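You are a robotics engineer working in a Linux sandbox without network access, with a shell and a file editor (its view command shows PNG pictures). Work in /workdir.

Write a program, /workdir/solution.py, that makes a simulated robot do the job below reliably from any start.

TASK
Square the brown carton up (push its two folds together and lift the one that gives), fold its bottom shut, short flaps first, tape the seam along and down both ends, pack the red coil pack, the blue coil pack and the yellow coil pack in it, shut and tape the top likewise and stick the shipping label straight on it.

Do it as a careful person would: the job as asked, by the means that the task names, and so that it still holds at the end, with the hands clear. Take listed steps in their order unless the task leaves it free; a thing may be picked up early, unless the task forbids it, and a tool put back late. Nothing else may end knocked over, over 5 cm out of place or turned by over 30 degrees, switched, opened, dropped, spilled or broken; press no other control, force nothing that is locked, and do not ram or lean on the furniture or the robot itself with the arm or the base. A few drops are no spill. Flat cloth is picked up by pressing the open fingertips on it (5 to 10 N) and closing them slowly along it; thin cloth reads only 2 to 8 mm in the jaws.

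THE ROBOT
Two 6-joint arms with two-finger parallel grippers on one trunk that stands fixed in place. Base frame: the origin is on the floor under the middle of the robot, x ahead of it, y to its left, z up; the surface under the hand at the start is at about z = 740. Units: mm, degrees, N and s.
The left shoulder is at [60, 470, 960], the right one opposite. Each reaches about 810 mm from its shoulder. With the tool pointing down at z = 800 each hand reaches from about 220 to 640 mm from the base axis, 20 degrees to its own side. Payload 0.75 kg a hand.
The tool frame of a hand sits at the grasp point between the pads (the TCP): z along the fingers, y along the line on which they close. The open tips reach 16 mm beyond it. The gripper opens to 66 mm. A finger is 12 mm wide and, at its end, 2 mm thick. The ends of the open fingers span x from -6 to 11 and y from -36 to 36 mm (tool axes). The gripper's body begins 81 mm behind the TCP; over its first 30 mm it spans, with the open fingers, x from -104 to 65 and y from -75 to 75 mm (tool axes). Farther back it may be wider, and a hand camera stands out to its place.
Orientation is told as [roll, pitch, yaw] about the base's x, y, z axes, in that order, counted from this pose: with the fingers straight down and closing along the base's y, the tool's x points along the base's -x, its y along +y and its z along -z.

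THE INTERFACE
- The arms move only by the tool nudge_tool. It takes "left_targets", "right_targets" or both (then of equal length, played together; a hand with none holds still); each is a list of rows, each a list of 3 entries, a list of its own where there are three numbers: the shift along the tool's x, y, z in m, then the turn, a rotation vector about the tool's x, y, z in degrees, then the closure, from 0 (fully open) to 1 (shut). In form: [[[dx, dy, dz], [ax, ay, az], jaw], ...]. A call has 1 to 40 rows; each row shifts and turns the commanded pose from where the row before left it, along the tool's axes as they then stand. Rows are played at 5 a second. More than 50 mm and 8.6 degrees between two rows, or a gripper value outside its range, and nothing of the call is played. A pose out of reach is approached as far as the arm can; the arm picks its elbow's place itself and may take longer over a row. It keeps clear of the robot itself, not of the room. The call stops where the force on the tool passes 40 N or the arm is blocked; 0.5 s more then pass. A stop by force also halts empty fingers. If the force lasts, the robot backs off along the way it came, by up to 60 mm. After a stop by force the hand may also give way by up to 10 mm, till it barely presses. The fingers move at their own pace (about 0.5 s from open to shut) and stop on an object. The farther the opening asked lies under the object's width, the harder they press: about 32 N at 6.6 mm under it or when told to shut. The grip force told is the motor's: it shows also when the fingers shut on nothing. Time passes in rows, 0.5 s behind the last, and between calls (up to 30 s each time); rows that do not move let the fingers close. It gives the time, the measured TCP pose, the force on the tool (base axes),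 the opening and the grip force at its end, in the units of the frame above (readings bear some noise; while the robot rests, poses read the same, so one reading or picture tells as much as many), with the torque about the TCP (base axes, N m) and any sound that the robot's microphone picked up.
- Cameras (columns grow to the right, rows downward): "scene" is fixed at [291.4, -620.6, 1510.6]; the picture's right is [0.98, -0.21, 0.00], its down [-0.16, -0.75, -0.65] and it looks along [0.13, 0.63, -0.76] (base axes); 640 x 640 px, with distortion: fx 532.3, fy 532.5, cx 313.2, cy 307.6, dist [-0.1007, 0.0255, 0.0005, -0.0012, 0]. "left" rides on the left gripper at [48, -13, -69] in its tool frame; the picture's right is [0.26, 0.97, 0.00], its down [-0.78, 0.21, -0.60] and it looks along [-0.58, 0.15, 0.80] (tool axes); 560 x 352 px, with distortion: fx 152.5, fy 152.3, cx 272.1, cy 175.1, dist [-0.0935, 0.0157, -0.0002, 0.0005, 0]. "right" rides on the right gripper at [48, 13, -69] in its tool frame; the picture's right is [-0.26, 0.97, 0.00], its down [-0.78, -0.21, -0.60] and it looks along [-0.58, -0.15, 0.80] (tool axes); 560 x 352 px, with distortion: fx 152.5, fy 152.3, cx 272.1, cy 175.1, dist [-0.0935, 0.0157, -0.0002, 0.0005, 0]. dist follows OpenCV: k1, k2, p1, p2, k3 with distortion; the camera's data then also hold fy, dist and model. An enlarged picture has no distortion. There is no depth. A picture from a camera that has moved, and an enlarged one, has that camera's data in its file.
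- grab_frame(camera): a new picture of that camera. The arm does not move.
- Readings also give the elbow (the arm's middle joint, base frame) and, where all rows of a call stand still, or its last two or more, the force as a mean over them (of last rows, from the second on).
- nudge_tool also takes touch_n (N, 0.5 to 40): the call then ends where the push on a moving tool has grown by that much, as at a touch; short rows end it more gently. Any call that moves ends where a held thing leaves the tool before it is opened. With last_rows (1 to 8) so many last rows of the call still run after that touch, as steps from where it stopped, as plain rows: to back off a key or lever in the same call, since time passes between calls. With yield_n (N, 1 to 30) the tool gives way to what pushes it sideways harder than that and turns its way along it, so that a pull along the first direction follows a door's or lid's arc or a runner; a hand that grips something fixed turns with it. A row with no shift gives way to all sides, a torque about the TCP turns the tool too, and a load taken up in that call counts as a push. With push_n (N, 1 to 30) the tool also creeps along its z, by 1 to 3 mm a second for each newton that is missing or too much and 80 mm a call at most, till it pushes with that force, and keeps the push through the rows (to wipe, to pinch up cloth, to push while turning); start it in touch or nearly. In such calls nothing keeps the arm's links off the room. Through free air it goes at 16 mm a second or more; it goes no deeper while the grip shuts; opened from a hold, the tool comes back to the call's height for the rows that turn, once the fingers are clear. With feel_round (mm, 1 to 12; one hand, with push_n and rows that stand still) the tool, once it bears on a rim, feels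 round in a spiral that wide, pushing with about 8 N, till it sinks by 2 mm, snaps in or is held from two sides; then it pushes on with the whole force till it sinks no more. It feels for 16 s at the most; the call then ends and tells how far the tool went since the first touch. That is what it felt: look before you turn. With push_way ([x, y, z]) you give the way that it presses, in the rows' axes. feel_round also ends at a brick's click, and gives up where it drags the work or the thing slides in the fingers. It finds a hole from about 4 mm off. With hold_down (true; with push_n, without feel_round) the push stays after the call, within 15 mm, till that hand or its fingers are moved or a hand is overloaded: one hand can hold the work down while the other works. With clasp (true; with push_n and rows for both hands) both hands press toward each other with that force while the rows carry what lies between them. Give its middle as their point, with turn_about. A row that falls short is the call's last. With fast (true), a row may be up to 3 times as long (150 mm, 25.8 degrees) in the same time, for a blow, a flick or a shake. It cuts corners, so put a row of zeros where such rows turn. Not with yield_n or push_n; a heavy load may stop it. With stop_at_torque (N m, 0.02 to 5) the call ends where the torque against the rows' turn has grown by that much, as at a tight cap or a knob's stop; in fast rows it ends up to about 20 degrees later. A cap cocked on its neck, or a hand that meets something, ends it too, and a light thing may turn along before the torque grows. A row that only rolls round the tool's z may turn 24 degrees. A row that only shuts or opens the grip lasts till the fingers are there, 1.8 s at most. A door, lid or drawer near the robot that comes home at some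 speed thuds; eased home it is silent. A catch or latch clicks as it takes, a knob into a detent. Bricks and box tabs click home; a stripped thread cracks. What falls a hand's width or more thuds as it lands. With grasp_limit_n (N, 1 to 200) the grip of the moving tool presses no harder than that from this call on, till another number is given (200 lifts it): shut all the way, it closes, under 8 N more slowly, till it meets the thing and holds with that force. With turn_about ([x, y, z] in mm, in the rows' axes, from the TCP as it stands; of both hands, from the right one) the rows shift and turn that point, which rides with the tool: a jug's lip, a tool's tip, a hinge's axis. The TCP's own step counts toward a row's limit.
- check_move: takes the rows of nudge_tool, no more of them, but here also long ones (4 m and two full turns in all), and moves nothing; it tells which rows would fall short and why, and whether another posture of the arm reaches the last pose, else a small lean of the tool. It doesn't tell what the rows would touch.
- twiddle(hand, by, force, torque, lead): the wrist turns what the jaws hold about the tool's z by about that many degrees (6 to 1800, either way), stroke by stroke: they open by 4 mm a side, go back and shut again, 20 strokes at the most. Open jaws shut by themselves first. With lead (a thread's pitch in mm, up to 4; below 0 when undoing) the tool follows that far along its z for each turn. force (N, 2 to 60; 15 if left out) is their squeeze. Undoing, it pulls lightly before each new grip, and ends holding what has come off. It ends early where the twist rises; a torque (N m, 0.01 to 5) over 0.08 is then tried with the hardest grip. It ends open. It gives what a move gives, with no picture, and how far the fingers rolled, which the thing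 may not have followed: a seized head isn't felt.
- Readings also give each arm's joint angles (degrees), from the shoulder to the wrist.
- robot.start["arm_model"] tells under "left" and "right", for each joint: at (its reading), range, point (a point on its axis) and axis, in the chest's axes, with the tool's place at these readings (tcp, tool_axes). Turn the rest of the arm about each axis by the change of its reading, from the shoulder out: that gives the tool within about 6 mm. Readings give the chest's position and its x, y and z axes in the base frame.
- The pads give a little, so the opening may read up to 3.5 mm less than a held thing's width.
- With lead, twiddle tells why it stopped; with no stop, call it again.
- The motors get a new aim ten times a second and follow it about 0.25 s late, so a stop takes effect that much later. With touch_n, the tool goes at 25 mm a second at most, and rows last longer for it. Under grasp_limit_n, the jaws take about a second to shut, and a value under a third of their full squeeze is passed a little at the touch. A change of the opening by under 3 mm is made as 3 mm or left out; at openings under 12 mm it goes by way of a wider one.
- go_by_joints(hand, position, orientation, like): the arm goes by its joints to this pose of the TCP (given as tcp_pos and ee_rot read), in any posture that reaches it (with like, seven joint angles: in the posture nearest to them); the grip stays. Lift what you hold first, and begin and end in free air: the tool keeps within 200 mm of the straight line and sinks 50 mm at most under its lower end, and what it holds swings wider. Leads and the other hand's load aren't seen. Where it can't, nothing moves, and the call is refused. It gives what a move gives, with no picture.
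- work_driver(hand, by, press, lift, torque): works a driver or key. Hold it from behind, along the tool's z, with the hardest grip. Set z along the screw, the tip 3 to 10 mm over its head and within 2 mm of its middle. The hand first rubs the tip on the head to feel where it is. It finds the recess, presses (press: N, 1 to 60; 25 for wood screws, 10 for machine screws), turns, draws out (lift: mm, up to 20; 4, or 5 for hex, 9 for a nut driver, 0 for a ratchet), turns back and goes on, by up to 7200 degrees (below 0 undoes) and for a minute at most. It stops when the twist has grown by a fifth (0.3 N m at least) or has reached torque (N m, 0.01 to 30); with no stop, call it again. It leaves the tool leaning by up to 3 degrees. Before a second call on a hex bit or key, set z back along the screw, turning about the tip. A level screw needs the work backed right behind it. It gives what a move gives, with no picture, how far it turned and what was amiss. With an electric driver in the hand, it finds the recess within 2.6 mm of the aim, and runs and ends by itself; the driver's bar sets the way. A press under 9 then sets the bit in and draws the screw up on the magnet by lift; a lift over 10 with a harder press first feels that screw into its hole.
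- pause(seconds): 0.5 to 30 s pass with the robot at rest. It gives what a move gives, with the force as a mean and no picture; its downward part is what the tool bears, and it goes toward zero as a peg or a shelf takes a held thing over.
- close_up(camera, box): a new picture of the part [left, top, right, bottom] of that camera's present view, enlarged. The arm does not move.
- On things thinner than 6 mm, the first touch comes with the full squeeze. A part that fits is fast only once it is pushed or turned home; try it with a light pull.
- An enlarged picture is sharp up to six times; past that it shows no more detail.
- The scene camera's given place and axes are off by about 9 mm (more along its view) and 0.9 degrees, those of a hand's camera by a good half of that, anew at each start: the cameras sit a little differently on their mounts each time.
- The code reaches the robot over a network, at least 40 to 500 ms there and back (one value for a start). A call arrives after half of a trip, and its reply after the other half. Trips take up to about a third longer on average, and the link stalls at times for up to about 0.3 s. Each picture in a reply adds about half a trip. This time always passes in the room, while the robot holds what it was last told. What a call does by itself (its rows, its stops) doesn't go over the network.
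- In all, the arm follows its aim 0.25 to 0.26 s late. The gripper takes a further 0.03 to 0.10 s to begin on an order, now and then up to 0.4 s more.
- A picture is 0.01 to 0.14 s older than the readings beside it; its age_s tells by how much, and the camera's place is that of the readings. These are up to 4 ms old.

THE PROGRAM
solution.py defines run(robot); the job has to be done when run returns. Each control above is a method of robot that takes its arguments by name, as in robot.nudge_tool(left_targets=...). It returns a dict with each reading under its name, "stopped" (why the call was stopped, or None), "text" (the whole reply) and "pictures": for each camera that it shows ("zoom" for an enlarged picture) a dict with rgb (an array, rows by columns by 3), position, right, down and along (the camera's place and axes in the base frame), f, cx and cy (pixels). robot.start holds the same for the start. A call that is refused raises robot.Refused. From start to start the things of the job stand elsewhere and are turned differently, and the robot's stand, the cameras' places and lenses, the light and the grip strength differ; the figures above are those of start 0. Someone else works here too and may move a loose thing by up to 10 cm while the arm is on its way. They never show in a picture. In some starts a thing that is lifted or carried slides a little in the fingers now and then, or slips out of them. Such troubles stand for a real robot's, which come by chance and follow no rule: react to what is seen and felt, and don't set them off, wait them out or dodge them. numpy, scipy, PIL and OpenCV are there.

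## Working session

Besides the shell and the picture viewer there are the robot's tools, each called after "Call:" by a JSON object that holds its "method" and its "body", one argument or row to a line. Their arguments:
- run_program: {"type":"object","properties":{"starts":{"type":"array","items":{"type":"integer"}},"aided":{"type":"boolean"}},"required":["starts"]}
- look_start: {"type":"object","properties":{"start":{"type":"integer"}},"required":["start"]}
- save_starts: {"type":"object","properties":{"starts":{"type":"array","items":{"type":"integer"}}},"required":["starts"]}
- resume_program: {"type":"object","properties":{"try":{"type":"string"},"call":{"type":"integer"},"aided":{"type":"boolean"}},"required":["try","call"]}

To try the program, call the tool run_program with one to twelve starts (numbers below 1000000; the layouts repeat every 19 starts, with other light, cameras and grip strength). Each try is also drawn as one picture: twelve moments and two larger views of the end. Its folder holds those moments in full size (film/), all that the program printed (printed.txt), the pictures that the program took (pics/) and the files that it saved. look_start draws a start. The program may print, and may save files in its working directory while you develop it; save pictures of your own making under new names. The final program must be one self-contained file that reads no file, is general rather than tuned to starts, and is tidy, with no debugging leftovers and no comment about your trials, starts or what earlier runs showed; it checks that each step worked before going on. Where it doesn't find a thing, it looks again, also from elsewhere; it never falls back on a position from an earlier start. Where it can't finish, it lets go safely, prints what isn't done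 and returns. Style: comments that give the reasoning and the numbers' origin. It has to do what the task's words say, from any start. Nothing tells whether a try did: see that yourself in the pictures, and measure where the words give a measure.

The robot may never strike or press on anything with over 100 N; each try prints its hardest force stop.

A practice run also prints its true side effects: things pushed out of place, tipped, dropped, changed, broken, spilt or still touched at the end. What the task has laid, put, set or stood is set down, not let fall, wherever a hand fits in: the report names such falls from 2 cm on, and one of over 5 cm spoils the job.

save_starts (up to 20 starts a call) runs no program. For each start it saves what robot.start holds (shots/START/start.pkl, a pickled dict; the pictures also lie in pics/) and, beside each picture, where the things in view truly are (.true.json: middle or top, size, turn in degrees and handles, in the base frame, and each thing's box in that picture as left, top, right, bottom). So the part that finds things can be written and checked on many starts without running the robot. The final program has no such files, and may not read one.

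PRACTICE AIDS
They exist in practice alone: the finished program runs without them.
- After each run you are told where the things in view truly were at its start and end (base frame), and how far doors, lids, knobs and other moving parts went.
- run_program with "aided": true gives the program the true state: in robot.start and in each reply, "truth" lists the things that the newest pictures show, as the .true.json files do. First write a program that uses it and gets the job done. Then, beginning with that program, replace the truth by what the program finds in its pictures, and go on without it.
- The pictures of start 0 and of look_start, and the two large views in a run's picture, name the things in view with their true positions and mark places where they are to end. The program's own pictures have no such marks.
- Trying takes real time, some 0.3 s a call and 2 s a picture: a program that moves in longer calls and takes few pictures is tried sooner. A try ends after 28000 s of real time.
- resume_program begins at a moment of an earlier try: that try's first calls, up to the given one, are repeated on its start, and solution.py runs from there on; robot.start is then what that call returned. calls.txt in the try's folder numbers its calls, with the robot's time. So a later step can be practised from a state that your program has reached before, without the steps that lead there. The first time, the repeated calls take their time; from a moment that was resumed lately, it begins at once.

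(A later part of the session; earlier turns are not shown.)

View /workdir/tmp/z.png

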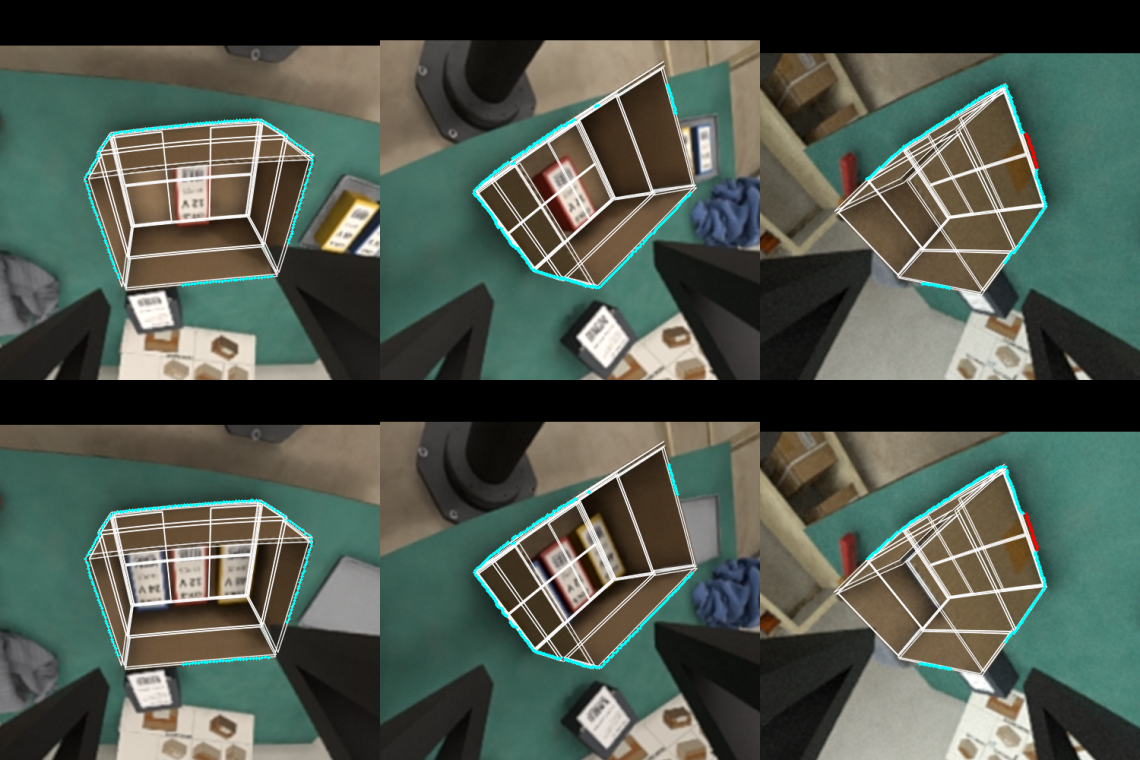

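```bash
cd /workdir && ls && wc -l parts/* && cat solution.py
```

```text
__pycache__
build.sh
dry.py
film.sh
job.py
last.sh
parts
pics
runs
shots
solution.py
src
start0
tmp
tools.py
  141 parts/10_geometry.py
  128 parts/20_arm.py
  137 parts/30_shapes.py
  277 parts/40_seeing.py
  117 parts/50_room.py
  274 parts/60_motion.py
  318 parts/70_poses.py
   80 parts/75_roller.py
  508 parts/80_job.py
 1980 total
import sys; sys.path.insert(0,'/workdir/src')
from rig import *
def run(robot):
    J=resume(robot,'079_start14','yellow'); body=J.body; watch_roller(J); J.handle_width=21.7
    def steps():
        J.bring(range(-100,-79,5),folding_runs); log('spare',room_for(J.room,folding_runs(J.carton),HERE))
        J.crease(); J.fold(); checkpoint(J,'folded')
        cargo=[('right',gun_cargo(gun_in_hand(GUN_SWING)))]
        J.bring(range(-55,-14,5),taping_runs,cargo); log('spare',room_for(J.room,taping_runs(J.carton),HERE,cargo)); checkpoint(J,'brought')
        J.take_gun(); checkpoint(J,'held'); J.tape(); checkpoint(J,'taped'); J.put_gun(state('069_start14','survey').things['gun'].moved(0,0,0) and GUN.moved(*(lambda g:(g.x,g.y,g.yaw))(state('069_start14','survey').things['gun']))); J.measure(); checkpoint(J,'put')
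    guarded(J,steps)
```

```bash
cd /workdir && cat parts/80_job.py
```

```text
# ----------------------------------------------------------------------------------- the job

# Each thing in the middle of the part of the table where the search for it begins, the masks that
# it is known by, and the hand on whose side it lies.
Sought = namedtuple('Sought', 'thing masks hand')
SOUGHT = {'gun': Sought(GUN.moved(400, -560, -90), gun_masks, 'right'),
          'label': Sought(LABEL.moved(600, -290, 0), label_masks, 'right'),
          **{colour: Sought(PACK.moved(390, 220, 0), partial(pack_masks, colour=colour), 'left') for colour in COLOURS},
          'tray': Sought(TRAY, tray_masks, 'left')}


class Job:
    def __init__(self, robot):
        self.body = Body(robot)
        self.room = self.body.room
        self.things = {}
        self.handle_width = None

    @property
    def carton(self):
        return self.things['carton']

    def note(self, name, thing):
        self.things[name] = thing
        self.room.things[name] = thing.bulk()
        return thing

    def locate(self, name, near, span, turn, views=(), hand=None):
        """Find a thing within `span` mm and `turn` degrees of `near`: in the given views, else from above,
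        else from other sides and farther round."""
        masks, hand = SOUGHT[name].masks, hand or SOUGHT[name].hand
        thing = find(near, views, masks, span, turn) if views else None
        for distance, least, side in ((280, 0, None), (300, 20, 180), (360, 20, 90), (360, 20, 270)):
            if thing is None:
                view = self.body.look_at(hand, near.shape(), distance, range(least, 55, 15), side)
                thing = find(near, [view], masks, span, turn)
                span, turn = max(span, 200), max(turn, 60)
        if thing is None:
            raise Trouble(f'the {name} is not to be seen')
        return self.note(name, thing)

    def calibration_views(self, hand, target):
        """Seven pictures of the target from postures that differ as much as they can."""
        body = self.body
        postures = body.viewpoints(hand, target, 340, (10, 20, 30, 40))[0]
        postures = postures[(postures[:, 4] > 0) & (np.abs(postures[:, [3, 5]]).max(1) < 125)]
        if len(postures) < 7:
            raise Trouble(f'the {hand} camera cannot get round the carton')
        chosen = [body.arms[hand].aim]
        for _ in range(7):
            gaps = np.linalg.norm((postures[:, None] - chosen) * vec(2, 2, 2, 1, 1.5, 0.7), axis=2)
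            chosen.append(postures[gaps.min(1).argmax()])
        views, waiting = [], chosen[1:]
        while waiting:
            waiting.sort(key=lambda q: np.abs(q - body.arms[hand].aim).sum())
            body.travel(hand, waiting.pop(0))
            views.append(body.look(hand))
        return views

    def stand_back(self, hand):
        """Raise a hand on its own side, looking down on that side of the table."""
        self.body.approach(hand, [Pose(vec(400, -330 * SIDE[hand], 1060), FINGERS_DOWN)])

    def survey(self):
        """Learn the robot's errors on the flat carton, then find the other things and the free table."""
        body = self.body
        views = [body.view(camera, picture) for camera, picture in body.robot.start['pictures'].items()]
        self.stand_back('right')
        for _ in range(3):
            scores = [view.mask('card') - 2.0 * view.mask('table') for view in views]
            carton = search(Carton(420, -170, -90, wall=2), views, scores, 220, 50)[0]
            views = []
            for hand in HANDS:
                views += self.calibration_views(hand, carton.point(-120 if hand == 'left' else 40, 0, 0))
                self.stand_back(hand)
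                views.append(body.look(hand))
            views.append(body.look('scene'))
            errors, carton, self.agreement = calibrate(views, carton)
            if np.mean(np.greater(self.agreement, 50)) > 0.85:
                break
            # The carton was moved meanwhile, or is not where it was thought to be.
            views = [body.look(camera) for camera in (*HANDS, 'scene')]
        else:
            raise Trouble('the flat carton is not to be seen')
        body.adopt(errors)
        self.note('carton', carton)
        for name in ('gun', 'label', *COLOURS):
            thing, _, hand = SOUGHT[name]
            self.locate(name, thing, 240, 45, [view for view in views if view.camera in (hand, 'scene')])
        packs = np.mean([(pack.x, pack.y, pack.yaw) for pack in map(self.things.get, COLOURS)], 0)
        self.locate('tray', TRAY.moved(*packs), 60, 10, [view for view in views if view.camera != 'right'])
        self.room.map_table(views)

    def measure(self, expected=None):
        """Look at the carton from above and from both ends, and take note of its place and its hinges' angles."""
        body, carton = self.body, self.note('carton', expected or self.carton)
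        for span, aside in ((0, 20), (130, -20), (200, 50)):
            views = [body.look_at('right', carton.shape(), 390, (0, 12, 24)),
                     body.look_at('right', carton.shape(), 390, (35, 45, 55), carton.yaw - aside),
                     body.look_at('left', carton.shape(), 390, (25, 35, 45, 55), carton.yaw + 180 + aside)]
            found, share = find_carton(carton, views, self.room, span)
            if share > 0.75:
                return self.note('carton', found)
        raise Trouble('the carton does not look as it should')

    def approach(self, run, name='carton'):
        """Bring the hands to the first poses of their runs, and make sure that nobody has moved the
        thing meanwhile: then a camera would see the table where it is thought to be."""
        for hand, poses in run.items():
            self.body.approach(hand, poses)
        points = self.things[name].shape().samples(25)
        for view in map(self.body.look, (*run, 'scene')):
            if view.read(ndimage.binary_erosion(view.mask('table'), iterations=4), points).mean() > 0.05:
                raise Trouble(f'the {name} has been moved')

    # ------------------------------------------------------------------------ squaring it up

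    def grip_gun(self):
        """Take the lying gun's handle between the fingers."""
        body = self.body
        gun = self.locate('gun', self.things['gun'], 130, 40)
        self.approach({'right': [gun_pick(gun, 90, opening=OPEN), gun_pick(gun)]}, 'gun')
        body.go('right', gun_pick(gun, 30))
        body.go('right', gun_pick(gun), step=8, settle=1)
        self.handle_width = body.grip('right', 0)
        if not 14 < self.handle_width < 28:
            raise Trouble("the fingers missed the gun's handle")
        return gun

    def release_gun(self, gun):
        self.body.grip('right', 54)
        self.body.go('right', gun_pick(gun, 110))
        found = self.locate('gun', gun, 130, 40, [self.body.look('right')])
        if np.linalg.norm(found.centre - gun.centre) > 25 or abs(found.yaw - gun.yaw) > 15:
            raise Trouble('the gun does not lie where it was to')

    def slide_gun(self, target):
        gun = self.grip_gun()
        self.body.go('right', gun_pick(target, 1), step=8, turn=3, settle=1)
        self.release_gun(target)

    def drag_carton(self):
        """Drag the flat carton to where both hands have room to square it and to take it up."""
        def runs(carton):
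            return [*squaring_runs(carton), clasp_runs(opened(carton), BOTTOM_UP, 0)]

        body = self.body
        candidates = stands(self.room, self.carton, range(-100, -79, 5), runs)
        for _ in range(3):
            carton = self.carton
            target = best_stand(candidates, carton)
            here, there = (room_for(self.room, runs(c), HERE)[0] for c in (carton, target))
            if here > min(there - 5, 10):
                return
            self.approach({'right': [carton_presser(carton, 70), carton_presser(carton), carton_presser(target)]})
            body.go('right', carton_presser(carton, 8))
            body.right.push = (-Z * 8, FINGERTIP)
            body.go('right', carton_presser(carton), step=4, settle=3)
            body.right.push = (unit(target.centre - carton.centre) * 3 - Z * 8, FINGERTIP)
            body.go('right', carton_presser(target), step=6, turn=2, settle=1)
            body.relax()
            body.go('right', carton_presser(target, 12), step=3)
            body.go('right', carton_presser(target, 70))
            self.measure(target)

    def square(self):
        """Push the folds together till the right one gives, and swing it up and well past the right angle."""
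        body, carton = self.body, self.carton
        start = carton.wall
        self.approach(squaring_runs(carton)[0])
        for gap, step in ((8, 10), (-7, 3)):
            body.move({'left': [fold_stop(carton, gap, -2)], 'right': [fold_lifter(carton, start, gap, -3)]}, step=step)
        body.right.push = (-carton.along * 12, TIP_EDGE)
        body.move({hand: [arm.goal] for hand, arm in body.arms.items()}, settle=3)
        # Each hand was sent 7 mm into its fold and is held back by that much; the rest is the carton's own shift.
        left, right = (arm.offset @ carton.along for arm in body.arms.values())
        if not 4 < right - left < 26:
            raise Trouble('the fingers are not on the folds')
        carton = carton.moved(*carton.point((left + right) / 2, 0, 0)[:2], carton.yaw)
        # (angle to reach, N toward the hinge, N round it). Pressing toward the hinge keeps the fingers in the
        # fold and the carton on the table; the left hand leans away from its wall, and leaves before it is met.
        for end, inward, onward in ((12, 16, 0), (30, 10, 0), (50, 8, 0), (72, 8, 0), (90, 6, 0), (110, 5, 0), (126, 4, 3), (OVERBENT, 3, 5)):
            if end > start:
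                walls = np.linspace(start, end, 6)[1:]
                spoke = about(2, carton.yaw) @ about(1, -walls[2])
                body.right.push = (spoke @ vec(-inward, 0, onward), TIP_EDGE)
                paths = {'right': [fold_lifter(carton, wall) for wall in walls]}
                if end == 50:
                    paths['left'] = [fold_stop(carton, -2, 0, lean) for lean in np.linspace(16, 30, 5)]
                if end == 90:
                    body.go('left', fold_stop(carton, 25, 30, 30), fold_stop(carton, 145, 190, 30))
                body.move(paths, step=6)
                if body.right.offset @ spoke[:, 0] < -9:
                    raise Trouble('the fingers slipped off the fold')
                start = end
        body.pause(10)                         # the creases take a few seconds to set
        body.relax()
        body.go('right', *(fold_lifter(carton, wall) for wall in range(130, 84, -5)), step=8)
        body.shift('right', carton.along * 90 + Z * 20)
        if not 79 < self.measure(opened(carton)).wall < 100:
            raise Trouble('the carton is not square')

    def tumble(self, tumble, after):
        """Give the carton a quarter turn in the air, and set it down as `after`."""
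        body, before = self.body, self.carton
        coming, leaving = clasp_runs(before, tumble, 0), clasp_runs(after, tumble, 1)
        self.approach({hand: coming[hand] + leaving[hand][::-1] for hand in HANDS})
        start, end = before.centre, after.centre
        for gap, step in ((14, 12), (0, 8)):
            body.move(both(clasp, (tumble, start, before.yaw, 0, gap)), step=step)
        for hand, arm in body.arms.items():
            arm.push = (-SIDE[hand] * heading((before.yaw + after.yaw) / 2) * 10 + Z * 1.1, FINGERTIP)
        body.move(both(clasp, (tumble, start, before.yaw)), settle=4)
        if abs((body.right.offset - body.left.offset) @ before.along) > 12:
            raise Trouble('the fingers are not on the end walls')
        # At 915 the flaps' tips swing clear of the table.
        way = [(at_height(start, max(start[2] + 30, 880)), before.yaw, 0)]
        way += [(at_height(start + (end - start) * t, 915 if t < 1 else max(end[2] + 30, 860)), before.yaw + (after.yaw - before.yaw) * t, t)
                for t in np.linspace(0, 1, 7)[1:]]
        body.move(both(clasp, *((tumble, *stage) for stage in way)), step=10, turn=4)
        body.move(both(clasp, (tumble, end - Z * 4, after.yaw, 1)), step=6, settle=1)
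        body.relax()
        body.move(both(clasp, (tumble, end, after.yaw, 1, 12), (tumble, end + Z * 70, after.yaw, 1, 25)), step=8)
        self.measure(after)

    # ------------------------------------------------------------------------ shutting an end

    def true_up(self):
        """Squeeze the standing sleeve across its longer diagonal. A few degrees out of square,
        the short flaps would catch on the long ones."""
        body = self.body
        for _ in range(3):
            carton, squared = self.carton, replace(self.carton, wall=91)
            if carton.wall > 87.5:
                return
            self.approach(both(corner_cradle, (carton, 45, 60), (carton, 30), (squared,)))
            body.move(both(corner_cradle, (carton, 30)))
            body.move(both(corner_cradle, (squared,)), step=5, settle=4)
            body.move(both(corner_cradle, (squared, 25)), step=5)
            body.move(both(corner_cradle, (squared, 45, 60)))
            self.measure(squared)
        raise Trouble('the carton does not stay square')

    def crease(self):
        """Bend both short flaps in as far as they go, and hold them there. They spring back to about 72 degrees."""
        body, carton = self.body, self.carton
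        self.approach(folding_runs(carton)[0])
        body.move(both(short_flap, (carton, 0, 8)), step=15)
        for start, end, force in ((0, 50, 2), (50, 95, 2.5), (95, 120, 4)):
            for hand, arm in body.arms.items():
                arm.push = ((-SIDE[hand] * carton.along * cos(end) - Z * sin(end)) * force, FINGERTIP)
            body.move(both(short_flap, *((carton, angle) for angle in np.linspace(start, end, 4))), step=8, settle=1)
        body.pause(8)
        body.relax()
        body.move(both(short_flap, *((carton, angle, 8) for angle in np.linspace(120, 36, 5))), step=12)
        body.move({hand: [shifted(arm.goal, Z * 50 + SIDE[hand] * carton.along * 60)] for hand, arm in body.arms.items()})
        if min(self.measure(replace(carton, flaps=(72, 72, 0, 0))).flaps[:2]) < 58:
            raise Trouble('a short flap is not creased')

    def pinch_flap(self, hand, angle):
        body = self.body
        body.go(hand, long_flap(hand, self.carton, angle, 0, 50), step=12)
        if body.grip(hand, 0) < 1.2:
            raise Trouble('the fingers missed a long flap')

    def bend_flap(self, hand, start, end, force):
        arm = self.body.arms[hand]
        arm.push = (-Z * force, FINGERTIP)
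        angles = np.linspace(start, end, int(abs(end - start)) // 7 + 2)
        self.body.go(hand, *(long_flap(hand, self.carton, angle) for angle in angles), step=6, turn=3)
        if arm.width < 1.2 or np.linalg.norm(arm.offset) > 22:
            raise Trouble('a long flap does not follow the fingers')

    def fold(self):
        """Fold the long flaps over the short ones. Those stand up far enough to jam them, so the right
        hand holds them down until the far flap has them covered."""
        body, carton = self.body, self.carton
        near, far = np.clip(carton.flaps[2:], 0, 50)
        _, wedging, pinching = folding_runs(carton)
        if far < 20:
            self.approach({**wedging, 'left': pinching['left']})
            body.go('right', wedge(carton, 12, 50), step=15)
            body.grip('right', OPEN)
            body.right.push = (-Z * 2, FINGERTIP)
            body.go('right', wedge(carton, -18), step=4, settle=2)
        else:
            self.approach({'left': [long_flap('left', carton, far, 60, 50), *pinching['left']]})
        self.pinch_flap('left', far)
        self.bend_flap('left', far, 60, 3)
        if far < 20:
            body.right.push = NO_FORCE
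            body.go('right', wedge(carton, -18, 40), wedge(carton, 100, 40), step=15)
        self.bend_flap('left', 60, CREASED, 3)
        body.approach('right', [long_flap('right', carton, near, 60, 50), *pinching['right']])
        self.pinch_flap('right', near)
        self.bend_flap('right', near, CREASED, 4)
        body.pause(6)
        body.relax()
        for state in ((55, 0, 0), (46, 0, 25), (46, 60, 25)):
            body.move(both(long_flap, (carton, *state)), step=10, settle=1)
        self.measure(replace(carton, flaps=LOOSE))

    def slide(self, *stops):
        """Slide the standing carton through the stops between the hands. They are slippery, so it follows
        only along its length or turning on the spot."""
        body, carton = self.body, self.carton
        self.approach({hand: squeeze_runs(carton)[hand] + [squeeze(hand, stop) for stop in stops] for hand in HANDS})
        body.move(both(squeeze, (carton, 15)))
        body.move(both(squeeze, (carton,)), step=8)
        for stop in stops:
            parts = int(abs(stop.yaw - carton.yaw)) // 20 + 1
            for begin, end in itertools.pairwise(np.linspace((carton.x, carton.y, carton.yaw), (stop.x, stop.y, stop.yaw), parts + 1)):
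                for hand, arm in body.arms.items():
                    arm.push = (-SIDE[hand] * heading((begin[2] + end[2]) / 2) * 6, FINGERTIP)
                body.move(both(squeeze, *((carton.moved(*place),) for place in np.linspace(begin, end, 4))), step=10, turn=4)
            carton = stop
        body.relax()
        body.move(both(squeeze, (carton, 15), (carton, 20, 60)))
        self.measure(carton)

    def bring(self, yaws, runs_for, cargo=()):
        """Slide the carton to where there is room for runs_for(carton), unless it stands there."""
        for _ in range(3):
            here = room_for(self.room, runs_for(self.carton), HERE, cargo)[0]
            there, stops = best_slide(self.room, self.carton, yaws, runs_for, cargo)
            if here > min(there - 4, 10):
                return
            self.slide(*stops)

    # -------------------------------------------------------------------------------- taping

    def weigh_gun(self):
        """See how the gun lies in the hand, and have the arm allow for it. Returns its swing and slide."""
        arm, hold = self.body.right, find_held_gun(self.body.look('right'))
        if hold is None or arm.width < 14:
            raise Trouble('the gun is not in the hand')
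        held = gun_in_hand(*hold)
        arm.load, arm.cargo = (GUN_WEIGHT, held.p + held.R @ GUN_BALANCE), gun_cargo(held)
        return hold

    def take_gun(self):
        """Lift the gun and let it swing down in the fingers. It stops at about 53 degrees from the level,
        so tilting the hand adds to the swing."""
        body, gun = self.body, self.grip_gun()
        del self.room.things['gun']
        body.right.load = (GUN_WEIGHT / 2, FINGERTIP)
        body.go('right', *(gun_raised(gun, angle) for angle in (15, 30, 45)), step=12)
        body.right.load = (GUN_WEIGHT, Z * 110)
        tilt = 0
        for _ in range(4):
            body.go('right', gun_raised(gun, 50, 80, tilt), step=15, turn=3, settle=3)
            missing = GUN_SWING - self.weigh_gun()[0]
            if missing < 3:
                break
            tilt = min(tilt + missing, 45)
        body.go('right', gun_raised(gun, 50, 80))

    def put_gun(self, gun):
        """Stand the gun on its nose and lay it down about that."""
        body = self.body
        tilt = max(self.weigh_gun()[0] - 55, 0)
        body.approach('right', [gun_raised(gun, 55, 70), gun_raised(gun, 55, 0, tilt), gun_pick(gun)])
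        body.go('right', gun_raised(gun, 55, 15, tilt), step=12)
        body.right.load = (GUN_WEIGHT / 2, FINGERTIP)
        body.go('right', *(gun_raised(gun, angle, 0, tilt * angle / 55) for angle in (55, 45, 35, 25, 15, 6)), step=8)
        body.right.unload()
        body.go('right', gun_pick(gun), step=5, settle=2)
        self.note('gun', gun)
        self.release_gun(gun)

    def tape(self):
        """Run the gun up the right end, along the seam and down the left end, and cut. The left hand holds
        the flaps shut until the tape does, and then the carton."""
        body, carton = self.body, self.carton
        self.approach(taping_runs(carton)[0])
        roller = Roller(body, carton, self.weigh_gun(), self.handle_width)
        body.go('left', flap_holder(carton, 40), step=6)
        for up, force in ((3, 4), (0, 8)):
            body.left.push = (-Z * force, FINGERTIP)
            body.go('left', flap_holder(carton, up), step=6, settle=2)
        if abs(body.left.offset[2]) > 14:
            raise Trouble('the fingers do not hold the flaps shut')
        roller.climb()
        roller.go(-50, ON_TOP, -18, (2, 7), 2, trim=Y)
        body.left.push = NO_FORCE
        body.shift('left', Z * 15, step=5)
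        body.shift('left', Z * 25 + carton.across * 40 - carton.along * 20)
        body.go('left', carton_holder(carton, 40))
        body.go('left', carton_holder(carton, 0), step=8)
        body.left.push = (-Z * 7, FINGERTIP)
        body.shift('left', 0, settle=3)
        roller.finish()
        body.relax()
        body.shift('left', Z * 80 + Y * 40)
        body.go('right', roller.pose(ON_WALL + 32, 62, -40), roller.pose(0, 82, -20), step=20)
        self.note('carton', replace(carton, flaps=SHUT))

    # ------------------------------------------------------------------------------- packing

    def lay_on_side(self):
        """The first of two quarter turns from bottom up to top up."""
        def runs(carton):
            return [clasp_runs(carton, BACK_DOWN, 1), clasp_runs(carton, TOP_UP, 0)]

        self.bring(range(-100, -79, 5), lambda carton: [clasp_runs(carton, BACK_DOWN, 0)])
        lying = Carton(0, 0, 0, flaps=SHUT)
        self.tumble(BACK_DOWN, best_stand(stands(self.room, lying, (-90, -80), runs), self.carton))

    def stand_upright(self):
        """The second: to a place that leaves room to hand the packs over."""
        def runs(carton):
            return [clasp_runs(carton, TOP_UP, 1), *(packing_run('right', *pack_slot(carton, slot)) for slot in SLOTS.values())]

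        upright = Carton(0, 0, 0, lying=False, other_flaps=SHUT)
        candidates = stands(self.room, upright, (-90, -80), runs)
        options = [best_stand(candidates, upright.moved(380, y, -90), 0.1) for y in (-160, -220, -280)]
        self.tumble(TOP_UP, max(options, key=lambda carton: min(relay_spot(self.room.supposing('carton', carton))[0], 10)))

    def take_pack(self, hand, colour):
        body, arm = self.body, self.body.arms[hand]
        pack = self.locate(colour, self.things[colour], 130, 40, hand=hand)
        self.approach(packing_run(hand, pack.centre, pack.axes, 70), colour)
        # The open fingers have only 6 mm to spare on each side, hence a second look from close by.
        pack = find(pack, [body.look(hand)], SOUGHT[colour].masks, 8, 6) or pack
        body.go(hand, pack_grip(pack.centre, pack.axes, 35), step=10, settle=1)
        body.go(hand, shifted(pack_grip(pack.centre, pack.axes), -at_height(arm.offset, 0)), step=8, settle=1)
        if not 46 < body.grip(hand, 0) < 60:
            raise Trouble(f'the fingers missed the {colour} pack')
        del self.room.things[colour]
        tool = arm.goal
        held = Pose(tool.R.T @ (pack.centre - tool.p), tool.R.T @ pack.axes)
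        arm.load, arm.cargo = (PACK_WEIGHT, held.p), cargo_balls(PACK.body.placed(held.p, held.R), 27)
        body.go(hand, pack_grip(pack.centre, pack.axes, 70), step=15)

    def set_pack_down(self, hand, centre, axes, height):
        """Lower the held pack till it stands, and let go."""
        body, arm = self.body, self.body.arms[hand]
        above, near, down = (pack_grip(centre, axes, up) for up in (height, 20, -3))
        body.go(hand, near, step=12, settle=1)
        lack = -at_height(arm.offset, 0)
        body.go(hand, shifted(down, lack), step=6, settle=2)
        if arm.offset[2] > 16:
            raise Trouble('a pack does not go down')
        arm.unload()
        body.grip(hand, OPEN)
        body.go(hand, above, step=15)

    def pack(self, colour):
        """The left hand alone reaches the tray and the right alone the carton's floor, so the pack goes by way of the table."""
        body, pack = self.body, self.things[colour]
        if room_for(self.room, [packing_run('right', pack.centre, pack.axes, 70)], HERE, but=(colour, 'tray'))[0] < 0:
            spot = relay_spot(self.room)[1]
            self.take_pack('left', colour)
            body.approach('left', [pack_grip(spot.centre, spot.axes, up) for up in (70, 0)])
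            self.set_pack_down('left', spot.centre, spot.axes, 70)
            self.note(colour, spot)
            self.stand_back('left')
        self.take_pack('right', colour)
        slot = pack_slot(self.carton, SLOTS[colour])
        self.approach({'right': [pack_grip(*slot, up) for up in (170, 60, 0)]})
        self.set_pack_down('right', *slot, 170)
        self.measure()

    # ----------------------------------------------------------------------------- labelling

    def take_label(self):
        """Pinch the end that overhangs the feeder, and peel the label up and back off its backing."""
        body = self.body
        label = self.locate('label', self.things['label'], 130, 40)
        at = partial(label_grip, label.centre, label.axes[:, 0])
        peeling = [at(along, up, 25, 0) for along, up in ((-47, 15), (-55, 40), (-70, 75), (-90, 130))]
        self.approach({'right': [at(-100, 25, 25, 30), at(-42, 0, 25, 30), *peeling]}, 'label')
        body.go('right', at(-70, 0, 25, 30), step=10, settle=1)
        body.go('right', shifted(at(-42, -2, 25, 30), -body.right.offset), step=5, settle=1)
        body.grip('right', 0)
        body.go('right', *peeling, step=5, settle=1)
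        body.right.cargo = cargo_balls(block(0, -20, 65, (LABEL_WIDTH, 60, 100)))

    def stick_label(self):
        """The label hangs from the fingers. Its far end is touched down first, and the rest laid round that."""
        body = self.body
        at = partial(label_grip, *label_place(self.carton), pitch=40)
        self.approach(labelling_runs(self.carton)[0])
        body.go('right', at(-3, 100, opening=0), step=10, settle=2)
        lack = -body.right.offset
        arc = [at(LABEL_LENGTH / 2 - math.sqrt(98 ** 2 - up ** 2), up, opening=0) for up in (75, 55, 30, 4)]
        body.go('right', *(shifted(pose, lack) for pose in arc), step=4, settle=1)
        body.right.unload()
        body.go('right', shifted(at(-41, 6, opening=8), lack), settle=3)
        body.go('right', shifted(at(-90, 7, opening=8), lack), step=3)
        body.go('right', at(-100, 50, opening=8))

    def press_label(self):
        """Smooth the label down with both fingertips: along its middle, then along its edges."""
        body = self.body
        centre, way = label_place(self.carton)
        for opening in (16, 54):
            def wiper(along, up):
                return edge_pose(centre + way * along + Z * up, way, 30, opening)

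            body.approach('right', [wiper(45, 40), wiper(-45, 0)])
            body.go('right', wiper(45, 4), step=8)
            body.right.push = (-Z * 6, TIP_EDGE)
            body.go('right', wiper(45, 0), settle=4)
            body.go('right', wiper(-48, 0), step=5, settle=2)
            body.relax()
            body.go('right', wiper(-48, 15), step=3)
            body.go('right', wiper(-48, 45))
```

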